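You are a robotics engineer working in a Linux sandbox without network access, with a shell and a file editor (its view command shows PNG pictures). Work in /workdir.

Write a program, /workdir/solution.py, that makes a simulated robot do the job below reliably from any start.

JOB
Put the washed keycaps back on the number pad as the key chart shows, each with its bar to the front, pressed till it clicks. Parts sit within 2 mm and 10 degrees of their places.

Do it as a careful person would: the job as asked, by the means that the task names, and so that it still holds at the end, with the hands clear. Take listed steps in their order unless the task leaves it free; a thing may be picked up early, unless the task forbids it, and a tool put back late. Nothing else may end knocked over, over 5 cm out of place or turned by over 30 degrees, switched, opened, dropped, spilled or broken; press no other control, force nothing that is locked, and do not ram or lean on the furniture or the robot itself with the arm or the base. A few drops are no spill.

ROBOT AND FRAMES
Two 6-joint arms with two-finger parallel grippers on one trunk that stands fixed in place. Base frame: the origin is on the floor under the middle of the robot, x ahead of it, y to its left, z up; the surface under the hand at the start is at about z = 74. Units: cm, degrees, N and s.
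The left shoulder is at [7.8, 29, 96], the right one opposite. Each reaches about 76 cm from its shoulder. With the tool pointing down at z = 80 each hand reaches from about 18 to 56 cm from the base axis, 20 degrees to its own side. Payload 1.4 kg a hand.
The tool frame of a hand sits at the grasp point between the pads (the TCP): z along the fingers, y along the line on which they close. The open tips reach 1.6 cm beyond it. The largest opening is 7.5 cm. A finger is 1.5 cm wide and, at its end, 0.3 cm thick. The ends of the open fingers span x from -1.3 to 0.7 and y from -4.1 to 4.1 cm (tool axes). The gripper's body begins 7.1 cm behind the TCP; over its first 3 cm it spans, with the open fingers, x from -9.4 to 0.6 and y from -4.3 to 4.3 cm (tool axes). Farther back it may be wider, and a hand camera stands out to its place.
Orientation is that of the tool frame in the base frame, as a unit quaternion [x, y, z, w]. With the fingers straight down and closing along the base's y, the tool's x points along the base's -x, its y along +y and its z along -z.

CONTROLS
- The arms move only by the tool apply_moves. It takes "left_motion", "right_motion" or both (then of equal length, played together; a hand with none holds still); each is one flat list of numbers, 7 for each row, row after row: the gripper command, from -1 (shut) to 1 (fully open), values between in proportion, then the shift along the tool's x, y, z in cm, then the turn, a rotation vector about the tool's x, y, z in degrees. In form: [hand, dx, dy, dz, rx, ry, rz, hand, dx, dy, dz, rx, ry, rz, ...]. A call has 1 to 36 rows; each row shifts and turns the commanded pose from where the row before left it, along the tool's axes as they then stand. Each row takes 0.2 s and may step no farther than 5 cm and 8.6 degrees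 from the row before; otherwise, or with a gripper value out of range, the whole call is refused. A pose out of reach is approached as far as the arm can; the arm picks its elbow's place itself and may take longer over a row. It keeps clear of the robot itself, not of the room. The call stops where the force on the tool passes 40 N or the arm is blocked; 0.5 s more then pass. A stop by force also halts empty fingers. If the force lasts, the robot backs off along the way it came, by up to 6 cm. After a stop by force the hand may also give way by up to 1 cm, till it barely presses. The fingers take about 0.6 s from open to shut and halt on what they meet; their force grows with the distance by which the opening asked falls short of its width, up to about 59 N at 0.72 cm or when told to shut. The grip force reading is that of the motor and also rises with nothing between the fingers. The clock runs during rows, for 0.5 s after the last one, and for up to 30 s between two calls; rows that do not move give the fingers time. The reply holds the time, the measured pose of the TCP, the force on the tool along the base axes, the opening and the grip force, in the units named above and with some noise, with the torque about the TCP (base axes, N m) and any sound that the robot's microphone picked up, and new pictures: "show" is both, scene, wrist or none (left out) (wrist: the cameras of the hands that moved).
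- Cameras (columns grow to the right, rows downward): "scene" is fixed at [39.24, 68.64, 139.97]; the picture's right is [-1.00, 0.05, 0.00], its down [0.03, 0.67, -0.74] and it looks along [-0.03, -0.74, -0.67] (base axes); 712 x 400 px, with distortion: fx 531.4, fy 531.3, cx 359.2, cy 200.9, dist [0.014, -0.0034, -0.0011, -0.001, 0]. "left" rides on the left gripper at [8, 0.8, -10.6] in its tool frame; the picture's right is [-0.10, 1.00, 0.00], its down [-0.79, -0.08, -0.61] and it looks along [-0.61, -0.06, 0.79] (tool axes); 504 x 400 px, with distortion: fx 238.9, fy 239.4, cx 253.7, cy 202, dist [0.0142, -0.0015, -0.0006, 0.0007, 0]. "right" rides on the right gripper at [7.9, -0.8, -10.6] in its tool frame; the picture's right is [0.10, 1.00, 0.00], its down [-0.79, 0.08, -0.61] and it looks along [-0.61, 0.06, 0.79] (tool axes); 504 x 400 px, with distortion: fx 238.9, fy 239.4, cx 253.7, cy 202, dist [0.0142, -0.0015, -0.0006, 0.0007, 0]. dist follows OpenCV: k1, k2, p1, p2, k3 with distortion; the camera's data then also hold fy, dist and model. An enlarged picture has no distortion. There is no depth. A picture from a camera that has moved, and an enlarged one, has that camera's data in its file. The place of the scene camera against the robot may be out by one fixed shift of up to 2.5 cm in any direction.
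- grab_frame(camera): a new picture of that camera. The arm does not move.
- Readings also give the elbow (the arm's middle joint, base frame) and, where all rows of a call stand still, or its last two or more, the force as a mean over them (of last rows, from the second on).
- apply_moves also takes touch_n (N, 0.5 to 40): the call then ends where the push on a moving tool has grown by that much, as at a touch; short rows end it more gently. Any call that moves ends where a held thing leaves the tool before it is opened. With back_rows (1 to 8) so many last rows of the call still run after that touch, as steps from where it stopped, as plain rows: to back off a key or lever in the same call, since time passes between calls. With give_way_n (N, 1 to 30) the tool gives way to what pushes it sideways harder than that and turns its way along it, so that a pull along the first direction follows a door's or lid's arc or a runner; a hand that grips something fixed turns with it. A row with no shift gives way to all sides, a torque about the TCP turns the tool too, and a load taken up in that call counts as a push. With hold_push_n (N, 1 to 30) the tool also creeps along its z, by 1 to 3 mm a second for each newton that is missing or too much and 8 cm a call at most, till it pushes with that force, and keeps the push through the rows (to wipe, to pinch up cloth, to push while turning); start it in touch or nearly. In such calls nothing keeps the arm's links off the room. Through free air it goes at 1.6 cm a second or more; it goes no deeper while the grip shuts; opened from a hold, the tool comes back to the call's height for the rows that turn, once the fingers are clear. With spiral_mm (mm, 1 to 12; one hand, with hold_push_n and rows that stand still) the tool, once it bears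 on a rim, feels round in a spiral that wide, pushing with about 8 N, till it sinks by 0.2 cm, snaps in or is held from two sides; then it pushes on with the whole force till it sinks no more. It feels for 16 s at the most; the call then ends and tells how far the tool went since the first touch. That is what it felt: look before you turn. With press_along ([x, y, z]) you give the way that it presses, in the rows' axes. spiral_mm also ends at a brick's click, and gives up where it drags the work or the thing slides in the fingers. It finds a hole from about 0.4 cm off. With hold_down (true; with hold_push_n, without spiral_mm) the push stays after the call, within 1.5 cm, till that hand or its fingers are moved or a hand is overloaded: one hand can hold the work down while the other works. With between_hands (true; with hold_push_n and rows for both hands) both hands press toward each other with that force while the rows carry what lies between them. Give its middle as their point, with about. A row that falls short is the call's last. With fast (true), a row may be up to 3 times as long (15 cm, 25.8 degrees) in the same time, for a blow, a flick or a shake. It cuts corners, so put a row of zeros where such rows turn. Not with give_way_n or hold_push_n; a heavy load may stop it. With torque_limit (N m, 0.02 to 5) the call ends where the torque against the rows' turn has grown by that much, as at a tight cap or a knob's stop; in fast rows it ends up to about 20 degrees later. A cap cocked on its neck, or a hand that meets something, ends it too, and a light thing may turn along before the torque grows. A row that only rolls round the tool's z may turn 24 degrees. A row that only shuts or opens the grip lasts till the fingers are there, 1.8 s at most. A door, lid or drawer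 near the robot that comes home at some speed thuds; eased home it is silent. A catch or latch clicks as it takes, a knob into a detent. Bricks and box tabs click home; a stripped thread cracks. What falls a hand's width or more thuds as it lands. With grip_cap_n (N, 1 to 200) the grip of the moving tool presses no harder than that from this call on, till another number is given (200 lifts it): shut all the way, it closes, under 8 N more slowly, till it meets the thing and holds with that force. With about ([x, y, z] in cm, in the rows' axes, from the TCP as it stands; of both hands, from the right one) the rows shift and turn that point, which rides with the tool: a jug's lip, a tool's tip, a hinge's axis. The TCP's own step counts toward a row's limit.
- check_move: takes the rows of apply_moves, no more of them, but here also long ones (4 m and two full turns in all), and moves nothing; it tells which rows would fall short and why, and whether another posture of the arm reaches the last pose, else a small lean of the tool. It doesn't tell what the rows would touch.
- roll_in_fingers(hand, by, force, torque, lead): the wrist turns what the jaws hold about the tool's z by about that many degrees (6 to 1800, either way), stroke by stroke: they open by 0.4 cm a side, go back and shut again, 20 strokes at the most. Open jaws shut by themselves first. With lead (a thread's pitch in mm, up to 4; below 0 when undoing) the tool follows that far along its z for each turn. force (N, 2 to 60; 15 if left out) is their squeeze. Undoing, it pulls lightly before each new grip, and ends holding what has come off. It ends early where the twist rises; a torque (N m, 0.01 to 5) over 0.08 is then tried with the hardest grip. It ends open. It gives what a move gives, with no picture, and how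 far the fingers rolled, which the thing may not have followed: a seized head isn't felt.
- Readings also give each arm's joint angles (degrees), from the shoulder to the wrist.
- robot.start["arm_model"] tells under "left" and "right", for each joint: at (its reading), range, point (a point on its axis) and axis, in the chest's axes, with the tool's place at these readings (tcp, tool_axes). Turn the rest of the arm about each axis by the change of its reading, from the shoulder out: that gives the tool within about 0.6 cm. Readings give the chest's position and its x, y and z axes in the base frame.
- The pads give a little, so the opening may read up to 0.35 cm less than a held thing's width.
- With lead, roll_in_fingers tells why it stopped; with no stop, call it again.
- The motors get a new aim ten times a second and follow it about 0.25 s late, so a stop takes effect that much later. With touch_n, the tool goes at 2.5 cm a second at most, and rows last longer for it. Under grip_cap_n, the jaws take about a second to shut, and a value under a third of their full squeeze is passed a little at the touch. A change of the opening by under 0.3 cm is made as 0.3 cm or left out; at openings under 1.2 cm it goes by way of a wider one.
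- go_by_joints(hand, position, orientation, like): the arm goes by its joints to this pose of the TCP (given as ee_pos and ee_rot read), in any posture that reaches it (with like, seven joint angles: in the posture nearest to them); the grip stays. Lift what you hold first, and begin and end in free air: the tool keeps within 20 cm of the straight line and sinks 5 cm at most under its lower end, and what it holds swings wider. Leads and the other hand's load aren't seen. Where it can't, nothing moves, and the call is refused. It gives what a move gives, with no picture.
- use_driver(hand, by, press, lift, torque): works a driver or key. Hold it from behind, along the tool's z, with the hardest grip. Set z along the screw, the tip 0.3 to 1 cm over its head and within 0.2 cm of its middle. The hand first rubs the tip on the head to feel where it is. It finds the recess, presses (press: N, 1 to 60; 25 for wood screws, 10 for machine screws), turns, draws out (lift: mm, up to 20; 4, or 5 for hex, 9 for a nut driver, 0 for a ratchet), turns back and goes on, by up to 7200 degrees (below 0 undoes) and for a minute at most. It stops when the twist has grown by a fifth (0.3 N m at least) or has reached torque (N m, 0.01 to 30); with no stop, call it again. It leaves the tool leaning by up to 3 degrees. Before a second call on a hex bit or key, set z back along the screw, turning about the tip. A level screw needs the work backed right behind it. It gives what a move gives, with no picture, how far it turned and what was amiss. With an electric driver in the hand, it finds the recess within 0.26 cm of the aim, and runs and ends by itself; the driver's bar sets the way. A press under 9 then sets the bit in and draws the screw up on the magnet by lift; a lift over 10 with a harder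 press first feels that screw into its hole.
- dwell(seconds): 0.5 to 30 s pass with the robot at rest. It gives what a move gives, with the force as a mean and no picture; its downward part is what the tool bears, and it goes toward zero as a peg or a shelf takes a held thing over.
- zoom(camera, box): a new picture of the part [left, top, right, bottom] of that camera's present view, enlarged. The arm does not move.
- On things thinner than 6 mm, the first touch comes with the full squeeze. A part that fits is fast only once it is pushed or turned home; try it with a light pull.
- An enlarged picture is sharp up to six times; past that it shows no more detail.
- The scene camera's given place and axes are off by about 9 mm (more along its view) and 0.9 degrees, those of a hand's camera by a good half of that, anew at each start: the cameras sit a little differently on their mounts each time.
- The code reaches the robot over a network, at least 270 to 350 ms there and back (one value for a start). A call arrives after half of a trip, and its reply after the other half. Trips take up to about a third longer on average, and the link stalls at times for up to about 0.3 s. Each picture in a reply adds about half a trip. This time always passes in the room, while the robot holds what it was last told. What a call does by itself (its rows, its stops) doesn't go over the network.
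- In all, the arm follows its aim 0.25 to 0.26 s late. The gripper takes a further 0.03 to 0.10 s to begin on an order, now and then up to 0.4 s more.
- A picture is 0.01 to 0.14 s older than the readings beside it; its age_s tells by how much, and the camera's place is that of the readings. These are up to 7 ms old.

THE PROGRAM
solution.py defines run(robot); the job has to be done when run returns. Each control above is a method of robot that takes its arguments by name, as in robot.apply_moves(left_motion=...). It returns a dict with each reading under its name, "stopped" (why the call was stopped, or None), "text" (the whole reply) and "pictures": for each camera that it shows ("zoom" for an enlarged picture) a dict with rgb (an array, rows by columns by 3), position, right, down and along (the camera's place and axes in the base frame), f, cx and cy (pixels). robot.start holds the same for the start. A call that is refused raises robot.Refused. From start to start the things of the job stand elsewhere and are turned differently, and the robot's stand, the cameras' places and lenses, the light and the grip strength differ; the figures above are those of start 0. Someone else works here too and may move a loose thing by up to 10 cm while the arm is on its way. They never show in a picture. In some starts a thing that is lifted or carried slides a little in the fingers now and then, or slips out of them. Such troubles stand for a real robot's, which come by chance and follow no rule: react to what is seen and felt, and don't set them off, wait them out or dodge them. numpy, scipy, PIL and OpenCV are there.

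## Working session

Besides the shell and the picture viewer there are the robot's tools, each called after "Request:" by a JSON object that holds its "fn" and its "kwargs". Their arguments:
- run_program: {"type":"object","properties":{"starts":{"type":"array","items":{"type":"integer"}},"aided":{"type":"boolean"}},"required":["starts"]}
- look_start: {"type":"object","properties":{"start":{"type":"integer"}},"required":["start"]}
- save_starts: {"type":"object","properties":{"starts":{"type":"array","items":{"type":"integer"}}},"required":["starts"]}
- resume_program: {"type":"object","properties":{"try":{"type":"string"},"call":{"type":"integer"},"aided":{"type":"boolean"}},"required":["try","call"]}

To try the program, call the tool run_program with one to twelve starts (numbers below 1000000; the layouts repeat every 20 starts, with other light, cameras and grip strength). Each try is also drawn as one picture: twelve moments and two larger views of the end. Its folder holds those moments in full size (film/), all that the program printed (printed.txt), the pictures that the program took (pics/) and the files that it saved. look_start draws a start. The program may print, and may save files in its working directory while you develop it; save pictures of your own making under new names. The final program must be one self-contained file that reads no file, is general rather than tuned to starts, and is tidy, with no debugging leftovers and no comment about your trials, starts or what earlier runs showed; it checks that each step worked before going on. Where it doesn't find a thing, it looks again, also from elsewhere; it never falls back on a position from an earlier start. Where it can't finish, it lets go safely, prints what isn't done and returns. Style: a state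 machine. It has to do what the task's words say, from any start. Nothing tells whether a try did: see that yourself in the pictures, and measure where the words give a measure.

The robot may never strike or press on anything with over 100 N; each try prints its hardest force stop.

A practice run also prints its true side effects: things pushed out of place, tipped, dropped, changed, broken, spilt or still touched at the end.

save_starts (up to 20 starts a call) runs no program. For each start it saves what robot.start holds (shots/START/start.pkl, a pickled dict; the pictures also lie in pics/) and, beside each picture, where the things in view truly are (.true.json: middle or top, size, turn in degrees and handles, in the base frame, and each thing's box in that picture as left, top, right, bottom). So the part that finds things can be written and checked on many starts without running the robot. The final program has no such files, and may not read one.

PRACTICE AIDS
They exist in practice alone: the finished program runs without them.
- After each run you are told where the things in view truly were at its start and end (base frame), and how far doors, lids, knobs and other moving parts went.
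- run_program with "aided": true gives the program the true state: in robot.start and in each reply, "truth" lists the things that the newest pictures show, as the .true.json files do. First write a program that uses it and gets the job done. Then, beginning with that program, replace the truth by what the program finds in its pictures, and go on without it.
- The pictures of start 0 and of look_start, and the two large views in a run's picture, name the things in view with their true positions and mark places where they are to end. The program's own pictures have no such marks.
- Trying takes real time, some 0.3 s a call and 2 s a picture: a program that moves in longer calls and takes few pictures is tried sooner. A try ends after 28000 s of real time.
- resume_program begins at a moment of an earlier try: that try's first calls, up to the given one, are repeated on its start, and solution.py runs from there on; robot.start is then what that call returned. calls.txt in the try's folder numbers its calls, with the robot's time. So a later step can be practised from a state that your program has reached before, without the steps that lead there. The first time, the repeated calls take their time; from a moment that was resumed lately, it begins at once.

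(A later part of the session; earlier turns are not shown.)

```bash
cd /workdir && cat src/35_find.py src/37_fallen.py src/40_arm.py
```

```text
# ---------------------------------------------------------------- finding things without a guess

PAD_SHARE, CAP_SHARE = 0.8, 0.7  # the share of a thing's edges that a sound fit meets
LIKENESS = 0.8  # the correlation that a print reaches with its own template


def peaks(score, radius, floor):
    """Rows and columns of the local maxima above floor, best first."""
    size = 2 * int(radius) + 1
    disc = cv2.getStructuringElement(cv2.MORPH_ELLIPSE, (size, size))
    found = np.argwhere((score >= cv2.dilate(score, disc)) & (score > floor))
    return found[np.argsort(-score[tuple(found.T)])]


def mean_over(kernel, image, seen):
    """The mean of what is in view under a kernel, and the share of the kernel that is in view."""
    kernel, seen = np.float32(kernel / kernel.sum()), seen.astype(np.float32)
    share = cv2.filter2D(seen, -1, kernel, borderType=cv2.BORDER_CONSTANT)
    return cv2.filter2D(image * seen, -1, kernel, borderType=cv2.BORDER_CONSTANT) / np.maximum(share, 0.05), share


def pad_guesses(picture, camera, bodies):
    """Likely poses of the pad in the room: where a dark frame of its size lies on the lighter table."""
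    area, scale = pose([50, 5, PAD_Z + 0.8]), 3
    colours, seen, points = picture.top_view(inv(camera) @ area, [28, 40], scale, bodies)
    red = np.log(colours[..., 0] + 10)
    grid = np.dstack(np.meshgrid(*[np.arange(-9 * scale, 9 * scale + 1) / scale] * 2))
    yaws, scores = np.arange(0, 180, 7.5), []
    for yaw in yaws:
        local = grid @ turn([0, 0, yaw])[:2, :2]
        beyond = np.abs(local) - PAD_HALF
        rim, outside = np.abs(beyond.max(2) + 0.6) < 0.6, np.abs(beyond.max(2) - 0.9) < 0.7
        steps = []
        for axis, sign in ((0, 1), (0, -1), (1, 1), (1, -1)):
            side = (beyond.argmax(2) == axis) & (local[..., axis] * sign > 0)
            (inner, in_view), (outer, out_view) = (mean_over(part & side, red, seen) for part in (rim, outside))
            steps.append(np.clip(outer - inner, -0.5, 1.2) * np.clip(3 * np.minimum(in_view, out_view), 0, 1))
        scores.append(np.mean(steps, 0) + 0.5 * np.min(steps, 0))
    scores = np.array(scores)
    return [flat_pose(*apply(area, points[r, c])[:2], PAD_Z, yaws[scores[:, r, c].argmax()])
            for r, c in peaks(scores.max(0), 4 * scale, 0.25)]


def cap_guesses(picture, camera, bodies):
    """Likely places of caps in the room, best first: small patches that stand out from a plain surround."""
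    area, scale = pose([48, 5, TABLE_Z + 0.6]), 5
    colours, seen, points = picture.top_view(inv(camera) @ area, [30, 50], scale, bodies)
    level = np.log(colours + 15)
    rounded_level = np.uint8(np.clip((level - 2.7) * 85, 0, 255))
    rounded_level[~seen] = np.median(rounded_level[seen], 0) if seen.any() else 0
    change = level - (cv2.medianBlur(rounded_level, 6 * scale + 1) / 85 + 2.7)
    grey = change.mean(2, keepdims=True)
    odd = np.float32(np.sqrt(grey[..., 0] ** 2 + 6 * np.square(change - grey).mean(2)))
    radius = np.hypot(*np.meshgrid(*[np.arange(-4 * scale, 4 * scale + 1) / scale] * 2))
    middle, in_view = mean_over(np.exp(-0.5 * (radius / 0.7) ** 2), np.minimum(odd, 0.9), seen)
    busy, _ = mean_over((radius > 2.2) & (radius < 3.2), np.float32(odd > 0.12), seen)
    steps = np.round([turn([0, 0, yaw])[:2, 0] * 2.8 * scale for yaw in range(0, 180, 15)]).astype(int)
    ridge = np.max([np.minimum(np.roll(middle, step, (0, 1)), np.roll(middle, -step, (0, 1))) for step in steps], 0)
    rating = np.minimum(middle - 1.3 * ridge, 0.15) * (1 - busy) * (in_view > 0.8)
    found = [tuple(at) for at in peaks(middle * (in_view > 0.3), 2.2 * scale, 0.06) if rating[tuple(at)] > 0.03]
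    return [apply(area, points[at]) for at in sorted(found, key=lambda at: -rating[at])]


def catch_pad(picture, guess, seated, others):
    """Fit the pad from a rough guess that may also be turned by quarter turns."""
    def marks_at(T):
        return picture.visible(T, edge_marks(rectangle(PAD_HALF - 0.03, 1.12), BLUE, 0.25), others @ T)

    best = guess, 0.0, np.eye(6)
    for yaw in (0, 90, 20, -20):
        T = start = guess @ flat_pose(0, 0, 0, yaw)
        for reach in (2.0, 0.8, 0.3):
            T = picture.fit(T, marks_at, start, [2, 2, 2, 3, 3, 20], reach)[0]
        for half_turn in (0, 180):
            fit = fit_pad(picture, T @ flat_pose(0, 0, 0, half_turn), seated, others, [1, 1, 1, 4, 4, 4], 2.2)
            best = max(best, fit, key=lambda fit: fit[1])
        if best[1] > PAD_SHARE:
            break
    return best


PRINT_SCALE, PRINT_YAWS = 24, range(0, 360, 6)
PRINT_DISC = cv2.getStructuringElement(cv2.MORPH_ELLIPSE, (31, 31)) > 0


def standardised(rows):
    rows = rows - rows.mean(-1, keepdims=True)
    return rows / (norm(rows, axis=-1, keepdims=True) + 1e-3)


@lru_cache(None)
def print_templates(key):
    """The middle of a cap's top as top_view would show it, one row of pixels for each yaw."""
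    size, rows = 4 * len(PRINT_DISC), []
    for yaw in PRINT_YAWS:
        outlines = [line @ turn([0, 0, -yaw])[:2, :2] * 4 * PRINT_SCALE + (size - 1) / 2 for line in legend(key)]
        ink = cv2.fillPoly(np.zeros((size, size), np.uint8), [np.int32(line * 16) for line in outlines], 255, cv2.LINE_AA, 4)
        ink = cv2.resize(np.float32(ink), PRINT_DISC.shape, interpolation=cv2.INTER_AREA)
        rows.append(cv2.GaussianBlur(ink, (0, 0), 0.8)[PRINT_DISC])
    return standardised(np.array(rows)) * (1 if key in TEAL else -1)


def read_print(picture, camera, point, keys=CHART, reach=1.2):
    """Which cap stands upright near a point of the table: (likeness, key, pose in the room), best first."""
    plane = pose([*point[:2], TABLE_Z + PRINT_Z])
    colours, _, points = picture.top_view(inv(camera) @ plane, 0.625 + reach, PRINT_SCALE, NOTHING)
    grey = cv2.GaussianBlur(colours @ np.float32(CHANNEL[BRIGHT]), (0, 0), 0.5)
    patches = standardised(np.lib.stride_tricks.sliding_window_view(grey, PRINT_DISC.shape)[..., PRINT_DISC])
    results = []
    for key in keys:
        likeness = (patches.reshape(-1, patches.shape[2]) @ print_templates(key).T).reshape(*patches.shape[:2], -1)
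        row, column, k = np.unravel_index(likeness.argmax(), likeness.shape)
        x, y, _ = apply(plane, points[row + len(PRINT_DISC) // 2, column + len(PRINT_DISC) // 2])
        results.append((likeness.max(), key, flat_pose(x, y, TABLE_Z, PRINT_YAWS[k])))
    return sorted(results, key=lambda result: -result[0])


# ---------------------------------------------------------------- a cap that lies any way up

FALLEN_RATING = 24  # the support that a fallen cap's edges reach in a fair view


def colour_likeness(key, colours):
    """From 0 to 1: how well each pixel suits the cap's plastic, in light or shade."""
    red, green, blue = np.moveaxis(np.log(colours + 8), -1, 0)
    if key in TEAL:
        margin = np.minimum(green - red - 0.3, green - blue + 0.25)
    elif key == 'enter':
        margin = np.minimum(red - green - 0.35, green - blue - 0.25)
    else:
        bright = green - np.percentile(green, 90) + 1.4
        margin = np.minimum.reduce([red - blue + 0.12, 0.3 - np.abs(red - green), bright])
    return np.clip(0.5 + 5 * margin, 0, 1)


class EdgeMaps:
    """A view straight at a point, split into its edges of eight directions, less those of known things.

    The point, the bodies that hide parts of the view and the known marks are given in the camera's frame.
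    """

    def __init__(self, picture, key, point, half, scale, others, known):
        self.key, self.scale, self.distance = key, scale, norm(point)
        self.frame = pose(R=aligning(UP, point))
        colours, seen, _ = picture.top_view(self.frame @ pose(UP * self.distance), half, scale, others)
        self.size = len(seen)
        level = cv2.GaussianBlur(np.log(colours + 20), (0, 0), 0.7)
        gx, gy = (cv2.Sobel(level, -1, *d, scale=1 / 4).reshape(1, -1, 3) for d in ((1, 0), (0, 1)))
        slopes = np.array([contrast(gx * np.cos(a) + gy * np.sin(a), np.array([ANY])).reshape(seen.shape)
                           for a in np.arange(8) * np.pi / 8])
        edges = np.tanh(np.maximum(slopes - np.roll(slopes, 4, 0) - 0.6 * (slopes.max(0) - slopes), 0) / 0.09)
        explained = np.zeros(edges.shape, np.uint8)
        explained[tuple(self.cells(inv(self.frame)[None], known)[0].T)] = 1
        explained = explained | np.roll(explained, 1, 0) | np.roll(explained, -1, 0)
        maps, width = [], np.ones((2 * int(0.12 * scale) + 1,) * 2)
        for edge, mask in zip(np.float32(edges), explained):
            ridge = cv2.GaussianBlur(cv2.dilate(edge, np.ones((2, 2))), (0, 0), 0.6) - 0.45
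            maps.append(np.where(cv2.dilate(mask, width), np.minimum(ridge, -0.1), ridge))
        self.maps = np.float32(np.array([*maps, 3 * colour_likeness(key, colours) - 2.6]) * seen)

    def cells(self, poses, marks):
        """Map, row and column of each mark, for each pose in this view's frame."""
        axes = poses[:, :3, :3].transpose(0, 2, 1)
        points = marks[:, :3] @ axes + poses[:, None, :3, 3]
        along = marks[:, 3:6] @ axes
        along = along - points * along[..., 2:] / points[..., 2:]
        layer = np.round(np.arctan2(along[..., 0], -along[..., 1]) * 8 / np.pi).astype(int) % 8
        uv = np.round(points[..., 1::-1] / points[..., 2:] * self.distance * self.scale + self.size / 2 - 0.1)
        return np.dstack([layer, np.clip(uv, 0, self.size - 1).astype(int)])

    def templates(self, poses):
        """For each pose, the cells of the cap's edges that show, and those of a few points that tell its colour."""
        wires, hollow = wire_frame(self.key), hollow_marks(self.key)[::3]
        inner = np.c_[MIDDLE + 0.6 * (cap_corners(self.key)[:32:2] - MIDDLE), np.ones((16, 4))]
        eye = inv(poses)[:, :3, 3]
        facing = np.maximum(eye @ wires[:, 7:10].T, eye @ wires[:, 10:].T) > 0.12 * self.distance
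        shows = np.c_[facing, hollow_in_view(self.key, hollow, eye), np.ones((len(poses), len(inner)), bool)]
        cells = self.cells(poses, np.vstack([wires[:, :7], hollow, inner]))
        cells[:, -len(inner):, 0] = 8
        return [each[chosen] for each, chosen in zip(cells, shows)]

    def rate(self, T):
        """How well the picture supports a cap at T, in the camera's frame; not at all if the colour is wrong."""
        cells = self.templates((inv(self.frame) @ T)[None])[0]
        support = self.maps[tuple(cells.T)]
        return support.sum() if support[cells[:, 0] == 8].mean() > -1.1 else -99

    def search(self, reach):
        """The best pose, in the camera's frame, for each way that the cap may be turned, best first."""
        k, count = np.arange(300) + 0.5, int(reach * self.scale)
        spins = np.arange(0, 180 if EXTRA[self.key].any() else 90, 11.25)
        angles = [(a, b, c) for a, b in zip(k * 137.508, np.degrees(np.arccos(1 - k / 150))) for c in spins]
        poses = np.array([pose(UP * self.distance, R) @ pose(-MIDDLE)
                          for R in Rotation.from_euler('ZYZ', angles, degrees=True).as_matrix()])
        found = []
        for T, cells in zip(poses, self.templates(poses)):
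            score = np.zeros((2 * count + 1,) * 2, np.float32)
            for layer, row, column in cells.tolist():
                score += self.maps[layer, row - count:row + count + 1, column - count:column + count + 1]
            row, column = np.subtract(divmod(score.argmax(), len(score)), count) / self.scale
            found.append((score.max(), T, [column, row, self.distance]))
        found.sort(key=lambda each: -each[0])
        return [self.frame @ pose(R=aligning(UP, ray)) @ T for _, T, ray in found[:300]]


def spun(key, T):
    """The poses that differ from T only in which way the print faces."""
    return [T @ flat_pose(0, 0, 0, yaw) for yaw in range(0, 360, 180 if EXTRA[key].any() else 90)]


def alike(key, T, U):
    return norm(apply(T, MIDDLE) - apply(U, MIDDLE)) < 0.3 and min(angle_between(V, U) for V in spun(key, T)) < 16


def lowest(key, T):
    return apply(T, cap_corners(key))[:, 2].min()


def at_rest(T):
    """The pose turned about the cap's middle till it lies on the face that is nearest to the bottom."""
    faces = np.array([-UP, UP, *CAP_SIDES]) @ T[:3, :3].T
    return pose(apply(T, MIDDLE), aligning(faces[faces[:, 2].argmin()], -UP) @ T[:3, :3]) @ pose(-MIDDLE)


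def on_table(key, T):
    return shifted(T, UP * (TABLE_Z - lowest(key, T)))


def find_fallen(picture, camera, key, point, reach, others, known):
    """Poses in the room that a cap may have whose middle shows within reach of a point: (rating, pose), best first."""
    back, guesses, fits = inv(camera), [], []
    coarse, fine = (EdgeMaps(picture, key, apply(back, point), reach + 2.6, scale, others, known) for scale in (13, 26))
    for guess in coarse.search(reach):
        if len(guesses) < 20 and not any(alike(key, guess, T) for T in guesses):
            guesses.append(guess)
    outline = partial(cap_marks, picture, key, others, printed=False)
    for guess in guesses:
        T = picture.fit(guess, outline, guess, [1, 1, 1, 12, 12, 12], 0.14)[0]
        rest = back @ at_rest(camera @ T)
        rest = picture.fit(rest, outline, rest, [1, 1, 1, 0.7, 0.7, 0.7], 0.1)[0]
        fits += [(fine.rate(T), T), (fine.rate(rest) + 8, rest)]
    for rating, T in sorted(fits, key=lambda fit: -fit[0])[:4]:
        for U in spun(key, T) if inv(T)[2, 3] > 0.3 * norm(T[:3, 3]) else []:
            U, share, _ = fit_cap(picture, key, U, others, [0.5, 0.5, 0.5, 8, 8, 8], 0.25)
            if share > 0.85 and len(picture.visible(U, legend_marks(key), others @ U)) > 20:
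                fits.append((fine.rate(U) + 30, U))
    return [(rating, camera @ T) for rating, T in sorted(fits, key=lambda fit: -fit[0])]


# ---------------------------------------------------------------- the arms

TABLE_Z, PAD_Z = 74.0, 74.2
OPEN, EMPTY, GRIP_FORCE, REACH = 7.5, 0.55, 30, 70
STIFFNESS = np.radians([80, 80, 80, 10, 10, 10])  # N m for each degree that a joint is off its aim
FLEX = 1.1  # the links bend too
FRICTION = np.array([0.28, 1.0, 0.6, 0.55, 0.5, 0.45])  # degrees by which a moving joint trails its aim


class Dropped(Exception):
    """The fingers have lost what they held."""


class Arm:
    """One arm, steered in joint angles. q is what the motors read; q + offset is where the links are."""

    def __init__(self, robot, hand):
        self.robot, self.hand, self.side = robot, hand, 1 if hand == 'left' else -1
        self.chain = Chain(robot.start, hand)
        self.offset, self.lag = np.zeros(6), np.array([-FRICTION, FRICTION])
        self.grip, self.parked, self.text = OPEN, False, ''
        self.read(robot.start)
        self.aim = self.q
        self.hold = None  # the pose of a held cap in the tool
        self.shunned = []  # tool poses at which something went wrong
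        self.wide = Picture(robot.start['pictures'][hand])
        self.given_mount = self.mount = inv(self.chain.tool(self.q)) @ self.wide.place
        self.mount_share = 0.4

    def read(self, reply):
        R = Rotation.from_quat(reply[self.hand + '_ee_rot']).as_matrix()
        self.q = self.chain.angles(pose(reply[self.hand + '_ee_pos'], R))
        self.opening, self.readings = reply[self.hand + '_opening'], reply[self.hand + '_joint angles']
        self.text += reply.get('text', '')

    def settle(self):
        """Command the very pose that the arm is in: this ends any push and makes the aim known again."""
        self.aim, T = self.q, self.chain.tool(self.q)
        try:
            self.read(self.robot.go_by_joints(hand=self.hand, position=T[:3, 3].tolist(), like=list(self.readings),
                                              orientation=Rotation.from_matrix(T[:3, :3]).as_quat().tolist()))
        except self.robot.Refused as refusal:
            print(f'The {self.hand} arm could not settle: {refusal}')
        dev_settle(self)  # dev

    @property
    def tool(self):
        return self.chain.tool(self.q + self.offset)

    @property
    def camera(self):
        return self.tool @ self.mount

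    def joints(self, T):
        return self.chain.angles(T) - self.offset

    def room(self, T):
        """Degrees that one or many tool poses leave to the nearest joint limit or the stretched elbow."""
        q = self.joints(T)
        low, high = self.chain.limits.T
        return np.minimum(np.minimum(q - low, high - q).min(-1) * 3, q[..., 2] + min(self.offset[2], 0) - 1e-3)

    def between(self, a, b, step=4.8):
        """Joint aims from a to b, in steps that fit a row."""
        count = 1
        while True:
            aims = np.linspace(a, b, count + 1)
            tools = [self.chain.tool(q) for q in aims]
            moves = np.array([twist_of(inv(A) @ B) for A, B in zip(tools, tools[1:])])
            excess = max(norm(moves[:, :3], axis=1).max() / step, norm(moves[:, 3:], axis=1).max() / 8.4)
            if excess <= 1:
                return list(aims[1:])
            count = max(count + 1, int(count * excess))

    def send(self, path):
        """Play joint aims as rows; a number among them is a new opening. True if nothing stopped the arm."""
        steps, last, self.text = [], self.aim, ''
        for item in path:
            if np.ndim(item) == 0:
                self.grip, item = float(item), last
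            steps += [(self.grip, q) for q in self.between(last, item)]
            last = item
        for first in range(0, len(steps), 36):
            rows = []
            for grip, q in steps[first:first + 36]:
                rows += [2 * grip / OPEN - 1, *twist_of(inv(self.chain.tool(self.aim)) @ self.chain.tool(q))]
                self.aim = q
            reply = self.robot.apply_moves(**{self.hand + '_motion': [float(x) for x in rows]},
                                           grip_cap_n=GRIP_FORCE, show='none')
            self.read(reply)
            dev_move(self, reply, steps)  # dev
            astray = reply['stopped'] or 'out of reach' in reply['text']
            if astray:
                self.settle()
            if self.hold is not None and self.opening < EMPTY:
                raise Dropped
            if astray:
                return False
        return True

    def route(self, start, goal, step):
        """Joint aims between two postures on a way that sinks below neither of them."""
        aims = self.between(start, goal, step)
        heights = np.linspace(*(self.chain.tool(q + self.offset)[2, 3] for q in (start, goal)), len(aims) + 1)[1:]
        for k, z in enumerate(heights):
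            T = self.chain.tool(aims[k] + self.offset)
            T = shifted(T, UP * max(0, z - T[2, 3]))
            aims[k] = self.joints(T) if self.room(T) > 0 else aims[k]
        return self.between(start, aims[0])[:-1] + aims

    def lead(self, way):
        """How far the aim has to lie beyond the joints' goal when they move this way."""
        share = np.clip(0.5 + way, 0, 1)
        return self.lag[0] * (1 - share) + self.lag[1] * share

    def rise(self, z):
        """Joint aims that take the tool straight up to height z, or as far as it can go."""
        T = self.tool
        count = int(np.ceil(max(0, z - T[2, 3] - 0.1) / 1.2))
        poses = [shifted(T, UP * height) for height in np.linspace(0, z - T[2, 3], count + 1)[1:]]
        return [q + self.lead(q - self.q) for q in (self.joints(U) for U in poses if self.room(U) > 0)]

    def travel(self, T, z, opening=None):
        """Go up to height z at least, over, and down to the tool pose T; after a stop, go on by a higher way."""
        if self.parked:
            self.settle()
        self.parked, goal, grip = False, self.joints(T), self.grip
        for height in (z, z + 1, z + 5):
            self.grip = grip
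            up, above = self.rise(height), shifted(T, UP * max(0, height - T[2, 3]))
            over = self.route(up[-1] if up else self.aim, self.joints(above) if self.room(above) > 0 else goal,
                              4.8 if self.hold is None else 2.6)
            last = goal + self.lead(goal - ([self.q] + up + over)[-2])
            if self.send([*up, *([] if opening in (None, grip) else [opening]), *over, last]):
                return True
        return False

    def pushing(self, q, force):
        """How far the aims have to lie beyond the joints for the fingertips to press straight down."""
        J = self.chain.jacobian(q + self.offset, [0, 0, TIP_Z])
        return FLEX * np.degrees(J[2] * -force / 100) / STIFFNESS

    def land(self, T, height, force=0):
        """Come straight down to T from that height, all joints' play taken up first, and bear on it lightly."""
        steps = np.array([self.joints(shifted(T, UP * h)) for h in np.linspace(height, 0, int(height / 0.45) + 2)])
        slope = (steps[-1] - steps[-2]) * (len(steps) - 1) / height
        way = np.where(slope > 0.1, 1, -1)
        back, lead = steps[0] - 0.4 * way + self.lead(-way), self.lead(way)
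        path = self.rise(T[2, 3] + height - 0.4) + [back, back, *(steps + lead)]
        path += [path[-1] + self.pushing(steps[-1], force) * part for part in (0.5, 1)]
        if not self.send(path + [path[-1] if force else steps[-1] + self.lead(0)]):
            return False
        J = self.chain.jacobian(self.q, UP * TIP_Z) * np.array([1, 1, 1, 0.15, 0.15, 0.15])[:, None]
        short = np.linalg.solve(J.T @ J + 0.04 ** 2 * np.eye(6), J.T @ J @ (steps[-1] - self.q))
        log('    landed', -short, way, -(J @ short)[:3])  # dev
        if not force:
            self.lag[(way + 1) // 2, range(6)] += 0.4 * np.clip(short, -0.4, 0.4)
        return True

    def press(self, force):
        """Press straight down and ease off again. True if it clicked."""
        rest, push = self.q, self.pushing(self.q, 1)
        most, peak = (rest + push * part + self.lead(push * part) for part in (min(force, 18), force))
        self.send(self.between(self.aim, most, 3.0) + [most, peak, peak, rest + self.lead(-0.25 * np.sign(push))])
        return 'snap' in self.text

    def park(self):
        if not self.parked:
            self.parked = self.travel(pose([26, 42 * self.side, 96], pointing(0, 0)), 86)

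    def look(self, point=None, zoom=1.0):
        """A picture enlarged about a point of the room, or about a pixel of the wide view."""
        if point is None:
            point = self.wide.size / 2
        uv = point if len(point) == 2 else self.wide.pixels(apply(inv(self.camera), point))
        half = self.wide.size / zoom / 2
        uv = np.clip(uv, half, self.wide.size - half)
        box = [int(x) for x in np.round(np.r_[uv - half, uv + half])]
        shot = self.robot.zoom(camera=self.hand, box=box)['pictures']['zoom']
        picture = Picture(shot)
        self.q = self.chain.angles(picture.place @ inv(self.given_mount))
        dev_look(self, shot)  # dev
        return picture

    def fingers(self, margin=0.06):
        """The gripper as bodies in the camera's frame."""
        return finger_bodies(self.opening, margin) @ self.mount

    def hidden(self, key, margin=0.06):
        """What the hand hides of the picture, a held cap included."""
        held = [] if self.hold is None else [cap_body(key, 0.15) @ inv(self.hold) @ self.mount]
        return np.array([*self.fingers(margin), *held])

    def calibrate(self):
        """Find how the camera truly sits on the hand from its view of the open fingertips."""
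        picture = self.look(self.tool[:3, 3], 2.4)
        marks, given = finger_marks(self.opening), inv(self.given_mount)
        starts = [picture.slide(shifted(given, [0, 0, depth]), marks, 1.2) for depth in (-1.2, -0.4, 0.4, 1.2)]
        fits = [picture.fit(T, lambda _: marks, given, [2, 2, 2, 0.3, 0.3, 0.3]) for T in starts]
        T, share, _ = max(fits, key=lambda fit: fit[1])
        log('mount', self.hand, twist_of(self.given_mount @ T), share)  # dev
        if share > self.mount_share:
            self.mount, self.mount_share = inv(T), share
        return share > 0.8
```

```bash
cd /workdir && cat src/50_belief.py src/60_plan.py
```

```text
# ---------------------------------------------------------------- what is known

def standing(T):
    """Whether a cap stands on its foot on the table."""
    return lean_of(T) < 12 and T[2, 3] < TABLE_Z + 1.2


class Belief:
    """Where the things are. A Kalman filter ties the arms' joint offsets to the places of the pad and the caps."""

    PAD_SLOTS = np.arange(12, 15)
    CAP_SLOTS = {key: np.arange(15, 17) + 2 * k for k, key in enumerate(CHART)}

    def __init__(self, arms):
        self.arms, self.postures = arms, {arm: arm.q for arm in arms}
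        self.pad = flat_pose(50, 5, PAD_Z, 0)
        self.loose = {}  # poses in the room
        self.seated = {}  # poses in the pad's frame
        self.places = {key: np.zeros(2) for key in CHART}  # where each cap was last seen standing
        self.cov = np.diag(np.square([1.5, 3, 4, 4, 2, 2] * 2 + [20, 20, 180] + [200, 200] * len(CHART)))
        for arm in arms:
            q = arm.chain.angles(pose([45, 10 * arm.side, 85], pointing(0, 10)))
            self.update(self.rows(arm, arm.chain.jacobian(q)[:3]), np.zeros(3), 0.7 ** 2 * np.eye(3))

    def rows(self, arm, by_joints, slots=PAD_SLOTS, by_thing=0):
        """The filter's rows for a measurement by one arm, whose offsets drift as its posture changes."""
        own = 6 * self.arms.index(arm) + np.arange(6)
        self.cov[own, own] += 0.08 ** 2 + (0.004 * norm(arm.q - self.postures[arm])) ** 2
        self.postures[arm] = arm.q
        H = np.zeros((len(by_joints), len(self.cov)))
        H[:, own], H[:, slots] = by_joints, by_thing
        return H

    def surprise(self, H, miss, noise):
        return miss @ inv(H @ self.cov @ H.T + 4 * noise) @ miss

    def update(self, H, miss, noise):
        gain = self.cov @ H.T @ inv(H @ self.cov @ H.T + noise)
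        step = gain @ miss
        self.cov = self.cov - gain @ H @ self.cov
        for k, each in enumerate(self.arms):
            each.offset = each.offset + step[6 * k:6 * k + 6]
        self.pad = flat_pose(*self.pad[:2, 3] + step[12:14], PAD_Z, yaw_of(self.pad) + step[14])
        self.places = {key: place + step[self.CAP_SLOTS[key]] for key, place in self.places.items()}
        self.loose = {key: shifted(T, [*step[self.CAP_SLOTS[key]], 0]) for key, T in self.loose.items()}

    def compare(self, arm, T, cov, expected):
        """Joint Jacobian, miss and noise, in base axes, of a thing fitted at T in the arm's camera."""
        seen = arm.camera @ T
        axes = np.kron(np.eye(2), seen[:3, :3])
        miss = np.r_[expected[:3, 3] - seen[:3, 3], turn_of(expected[:3, :3] @ seen[:3, :3].T)]
        noise = 4 * axes @ cov @ axes.T + np.diag(np.square([0.08, 0.08, 0.08, 0.4, 0.4, 0.4]))
        return arm.chain.jacobian(arm.q + arm.offset, (arm.mount @ T)[:3, 3]), miss, noise

    def saw_pad(self, arm, T, cov):
        """Take in a fit of the pad. Gives its pose as this arm now sees it."""
        own, seen = self.PAD_SLOTS, arm.camera @ T
        self.cov[own, own] += np.square([0.05, 0.05, 0.4])
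        J, miss, noise = self.compare(arm, T, cov, self.pad)
        H = self.rows(arm, J, own, -np.eye(6)[:, [0, 1, 5]])
        if abs(miss[5]) > 10 or self.surprise(H, miss, noise) > 30:
            log('    PAD MOVED', miss)  # dev
            self.pad = flat_pose(*seen[:2, 3], PAD_Z, yaw_of(seen))
            self.cov[own, own] += np.square([20, 20, 90])
            J, miss, noise = self.compare(arm, T, cov, self.pad)
        self.update(H, miss, noise)
        log('    pad miss', miss, 'offset', arm.offset)  # dev
        return arm.camera @ T

    def saw_cap(self, arm, key, T, cov):
        """Take in a fit of a loose cap. Gives its pose as this arm now sees it."""
        own, seen = self.CAP_SLOTS[key], arm.camera @ T
        if not standing(seen):
            self.loose[key] = on_table(key, seen) if lowest(key, seen) < TABLE_Z + 0.6 else seen
            return seen
        J, miss, noise = self.compare(arm, T, cov, flat_pose(*self.places[key], TABLE_Z, yaw_of(seen)))
        H = self.rows(arm, J, own, -np.eye(6)[:, :2])
        moved = self.surprise(H[:2], miss[:2], noise[:2, :2]) > 9
        log('    capmiss', miss[:2], moved)  # dev
        self.cov[own, own] += 200 ** 2 if moved else 0.2 ** 2
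        self.update(H[:5], miss[:5], noise[:5, :5] + np.diag([0.04, 0.04, 0.01, 2, 2]))
        seen = arm.camera @ T
        self.loose[key] = flat_pose(*seen[:2, 3], TABLE_Z, yaw_of(seen))
        log('    cap', key, seen[:3, 3], round(yaw_of(seen)), 'miss', miss[2:5])  # dev
        return flat_pose(*seen[:3, 3], yaw_of(seen))

    def take(self, key):
        """A cap leaves its place."""
        del self.loose[key]
        self.cov[self.CAP_SLOTS[key], self.CAP_SLOTS[key]] += 200 ** 2

    def seat(self, key, z=REST_Z, pad=None):
        """The level pose of a cap over its switch."""
        pad = self.pad if pad is None else pad
        return flat_pose(*apply(pad, SPOT[key] + UP * z), yaw_of(pad))

    def on_stem(self, key):
        """Whether a loose cap sits on its own switch the right way round."""
        T, seat = self.loose[key], self.seat(key)
        return angle_between(T, seat) < 15 and np.all(np.abs(T - seat)[:3, 3] < [0.3, 0.3, 0.45])

    def flanks(self, key, hold):
        """On how many of its two gripped sides a cap in its place has a seated neighbour."""
        across, sides = np.argmax(np.abs(hold[1, :2])), set()
        for other in self.seated.keys() - {key}:
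            step = SPOT[other] - SPOT[key]
            apart = (np.abs(step[:2]) - EXTRA[key] - EXTRA[other]) / PITCH
            if apart[across] < 1.1 and apart[1 - across] < 0.5:
                sides.add(step[across] > 0)
        return len(sides)

    def missing(self):
        return [key for key in CHART if key not in self.seated and key not in self.loose]

    def clearance(self, points, but=None):
        """How far the nearest of the points (... by n by 3) stays from the pad, its keys and the loose caps."""
        boxes = [(self.pad, [*PAD_HALF, PLATE_Z])]
        boxes += [(T @ pose(MIDDLE), [*CAP_FOOT + EXTRA[key], MIDDLE[2]]) for key, T in self.loose.items() if key != but]
        for key in CHART:
            sizes = ([[*0.8 + EXTRA[key], SEAT_Z + CAP_HEIGHT]] if key in self.seated
                     else [[0.62, 0.62, SLIDER_Z], [0.22, 0.22, STEM_Z]])
            boxes += [(self.seat(key, 0), half) for half in sizes]
        return np.min([(np.abs(apply(inv(T), points)) - half).max(-1).min(-1) for T, half in boxes], 0)

    def possible(self, key, T):
        """Whether a cap can lie at T: it is borne by something and runs into nothing."""
        gap = min(self.clearance(apply(T, wire_frame(key)[:, :3]), key), lowest(key, T) - TABLE_Z)
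        return abs(gap) < 0.5

    def known_edges(self, picture, camera, pad, but):
        """Marks, in the camera's frame, on the edges that the pad and the other caps show in a picture."""
        caps = {key: pad @ T for key, T in self.seated.items()} | self.loose
        caps = {key: T for key, T in caps.items() if key != but}
        marks = [moved_marks(pad, PLATE_MARKS), moved_marks(pad, PAD_MARKS)]
        marks += [moved_marks(pad @ pose(SPOT[key]), SWITCH_MARKS) for key in CHART if key not in self.seated]
        marks += [moved_marks(T, part) for key, T in caps.items() for part in (wire_frame(key), legend_marks(key))]
        bodies = [cap_body(key, -0.04) @ inv(T) for key, T in caps.items()]
        bodies.append(frustum(PAD_HALF - 0.15, -1, PAD_HALF - 0.15, 1.05) @ inv(pad))
        return moved_marks(inv(camera), picture.visible(inv(camera), np.vstack(marks), bodies))


# ---------------------------------------------------------------- choosing a grasp

GRIP_HEIGHT = 0.72  # of the fingertips over a cap's foot: low enough to hold, high enough to fit between keys
DEEP_GRIP = 0.52  # for a cap that is only set down elsewhere
HOVER = 2.2
TILTS = np.arange(-25, 46, 5)
MIN_ROOM = 8
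LENS = np.vstack([rectangle([1.6, 2.4], z) for z in (-12.2, -9)]) + [8, 0, 0]
TIPS, POKE = rectangle([0.54, 0.9], 1.55), np.array([0.5, 0, 1.57])  # corners of the tips on a cap, and shut

# reach: the tool's pose over the cap as it lies; hold: the cap's pose in the tool; goal: the tool's pose to set it down.
Plan = namedtuple('Plan', 'arm reach hold width opening goal', defaults=[None])


def each_applied(poses, points):
    return points @ poses[:, :3, :3].transpose(0, 2, 1) + poses[:, None, :3, 3]


def fingers_at(point, yaw, tilt):
    """The tool pose whose fingertips are over the point, their lowest corner level with it."""
    R = pointing(yaw, tilt)
    middle = R @ [0.324 * np.clip(tilt / 25, -1, 1), 0, 1.55]
    return pose(point - np.r_[middle[:2], (TIPS @ R[2]).min()], R)


def hand_points(opening):
    """Points on the open fingers and on the camera, in the tool frame."""
    rows = [[x, side * (opening / 2 + y * (0.3 + 0.25 * (TIP_Z - z))), z] for z in (1.55, 0.5, -0.5)
            for side in (1, -1) for x in np.linspace(0.6, -0.54 - 0.9 * (TIP_Z - z), 4) for y in (0, 1)]
    return np.vstack([rows, LENS])


def crowding(free):
    """The cost of leaving only so much room round the hand."""
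    return 80 * np.maximum(0, 0.5 - free) + 1500 * np.maximum(0, -0.05 - free)


def strain(arm, poses):
    """The cost of working at one or many tool poses and just above; infinite beyond reach or too near the trunk."""
    above = poses.copy()
    above[..., 2, 3] += HOVER + 0.8
    room = np.minimum(arm.room(poses), arm.room(above))
    cost = np.maximum(0, 37 - room)
    for T in arm.shunned:
        near = norm(poses[..., :3, 3] - T[:3, 3], axis=-1) < 1.5
        cost = cost + 30 * near * (np.sum(poses[..., :3, :3] * T[:3, :3], (-1, -2)) > 2.98)
    return np.where((room < MIN_ROOM) | (poses[..., 0, :] @ [0, 0, -25, 1] < 17), np.inf, cost)


def grip_choices(key, cap, height):
    """Fingertip points and spare openings with which a cap may be taken, with their costs."""
    if standing(cap):
        points = [(0, apply(cap, UP * height))]
    else:
        heights, middle = apply(cap, cap_corners(key))[:, 2], apply(cap, UP * 0.35)
        floor = max(heights.min(), TABLE_Z)
        points = [(60 / (heights.max() - z), np.r_[middle[:2], z]) for z in np.arange(floor + 0.3, heights.max() - 0.3, 0.22)]
    return [(cost + extra, point, spare) for cost, point in points for extra, spare in ((0, 1.6), (20, 0.9), (60, 0.3))]


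def grasps(belief, key, height):
    """All ways to take a loose cap by two sides: (cost, tilt, plan). A skewed cap squares up as the fingers shut."""
    cap, options = belief.loose[key], []
    choices, middle = grip_choices(key, cap, height), apply(cap, MIDDLE)
    for axis, sign in product(range(2), (1, -1)):
        across, width = cap[:3, axis] * sign, 2 * (CAP_FOOT + EXTRA[key][axis])
        if abs(across[2]) > 0.75:
            continue
        yaw, level = np.degrees(np.arctan2(-across[0], across[1])), across * [1, 1, 0] / norm(across[:2])
        squared = pose(middle, aligning(across, level) @ cap[:3, :3]) @ pose(-MIDDLE)
        span = max(width, np.ptp(apply(cap, cap_corners(key)) @ level))
        for skew in (0, 12, -12, 24, -24):
            turned = np.array([fingers_at(np.zeros(3), yaw + skew, tilt) for tilt in TILTS])
            costs = np.array([cost + crowding(belief.clearance(each_applied(turned, hand_points(span + spare)) + point, key))
                              for cost, point, spare in choices])
            for T, tilt, cost, k in zip(turned, TILTS, costs.min(0), costs.argmin(0)):
                _, point, spare = choices[k]
                cost += abs(skew) + 2 * width + 100 * across[2] ** 2 + max(0, tilt - 30)
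                hold = inv(fingers_at(point, yaw, tilt)) @ squared
                options += [(cost + strain(arm, shifted(T, point)), tilt, Plan(arm, inv(cap) @ shifted(T, point), hold, width, span + spare))
                            for arm in belief.arms]
    return [option for option in options if np.isfinite(option[0])]


def plan_seating(belief, key, limit):
    """The best grasp, at no more than that cost, with which the cap can go straight onto its switch, or None."""
    best = limit, None
    for cost, tilt, plan in grasps(belief, key, GRIP_HEIGHT) if standing(belief.loose[key]) else []:
        cost += strain(plan.arm, belief.seat(key) @ inv(plan.hold)) + 3 * plan.arm.parked
        cost += abs(tilt - 3) + 8 * max(0, tilt - 30) + 8 * max(0, -10 - tilt) + 5 * belief.flanks(key, plan.hold) ** 2
        best = min(best, (cost, plan), key=lambda option: option[0])
    log('  seating cost', round(float(best[0]), 1))  # dev
    return best[1]


def free_spots(belief, key):
    """A few roomy places on the table: (cost, point), the cost growing away from where both arms reach well."""
    grid = np.array([[x, y, TABLE_Z] for x in np.arange(29, 47.0) for y in np.arange(-22, 23.0)])
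    tight = 4 * np.maximum(0, 4.5 - belief.clearance(grid[:, None] + UP * 0.1, key)) ** 2
    wishes = [(36, 0), *product([36], (-7, 7)), *product((32, 42), (-15, 15))]
    chosen = {np.argmin(tight + 0.5 * norm(grid[:, :2] - wish, axis=1)) for wish in wishes}
    return [(tight[k] + max(0, norm(grid[k, :2] - wishes[0]) - 7), grid[k]) for k in chosen]


def work_left(belief, R):
    """How far from being seated a cap is that is let go with these axes (... by 3 by 3)."""
    lean = np.degrees(np.arccos(np.clip(R[..., 2, 2], -1, 1)))
    yaw = np.degrees(np.arctan2(R[..., 1, 0] - R[..., 0, 1], R[..., 0, 0] + R[..., 1, 1]))
    upright = np.abs(wrap(yaw - yaw_of(belief.pad))) / 3 + 2 * lean + 4 * np.maximum(0, lean - 40)
    on_side = 350 + 80 * np.abs(R[..., 1, 2]) + np.abs(lean - 100) + 4 * np.maximum(0, lean - 113)
    return np.where(lean < 52, upright, np.where(lean < 122, on_side, 800 + 80 * np.abs(R[..., 1, :2]).min(-1)))


def plan_regrasp(belief, key, options):
    """The best way to set the cap down nearer, better turned or more upright, or None."""
    turns = np.array([fingers_at(UP * GRIP_HEIGHT, *each) for each in product(range(-180, 180, 15), TILTS)])
    spots = free_spots(belief, key)
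    goals = np.array([shifted(T, spot) for _, spot in spots for T in turns])
    effort = np.repeat([cost for cost, _ in spots], len(turns)) + crowding(belief.clearance(each_applied(goals, LENS), key))
    effort = {arm: effort + strain(arm, goals) for arm in belief.arms}
    best = np.inf, None
    for cost, tilt, plan in options:
        left = np.tile(work_left(belief, turns[:, :3, :3] @ plan.hold[:3, :3]), len(spots))
        costs = cost + abs(tilt) / 4 + effort[plan.arm] + left
        best = min(best, (costs.min(), plan._replace(goal=goals[costs.argmin()])), key=lambda option: option[0])
    log('  regrasp cost', round(float(best[0]), 1))  # dev
    if best[1] is None:
        return None
    plan = best[1]
    bottom = min(lowest(key, plan.goal @ plan.hold), apply(plan.goal, TIPS)[:, 2].min())
    return plan._replace(goal=shifted(plan.goal, UP * (TABLE_Z - bottom)))


def easiest(arms, turns, costs, place):
    """The arm and the tool pose, of those that place(arm, R) gives for each yaw and tilt, that cost least."""
    best = np.inf, None, None
    for arm in arms:
        poses = np.array([place(arm, pointing(*each)) for each in turns])
        total = (costs + strain(arm, poses) + 3 * np.maximum(0, poses[:, 0, 3] - 52) + 4 * arm.parked
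                 - 0.3 * arm.side * poses[:, 1, 3].mean())
        best = min(best, (total.min(), arm, poses[total.argmin()]), key=lambda option: option[0])
    return best[1:]


def plan_view(arms, point, distance, yaw):
    """An arm and a tool pose from which a point of the table shows in the free upper part of the picture."""
    turns = np.array(list(product(range(yaw - 30, yaw + 31, 10), TILTS)))
    return easiest(arms, turns, np.abs(turns - [yaw, 0]) @ [0.3, 0.5],
                   lambda arm, R: pose(point - R @ apply(arm.mount, distance * np.array([0, -0.42, 0.91])), R))


def plan_push(arms, point):
    """An arm and a tool pose that set the lowest corner of the shut fingertips on a point."""
    turns = np.array(list(product(range(-60, 61, 15), TILTS[TILTS >= 10])))
    return easiest(arms, turns, np.abs(turns) @ [0.1, 1], lambda _, R: pose(point - R @ POKE, R))
```

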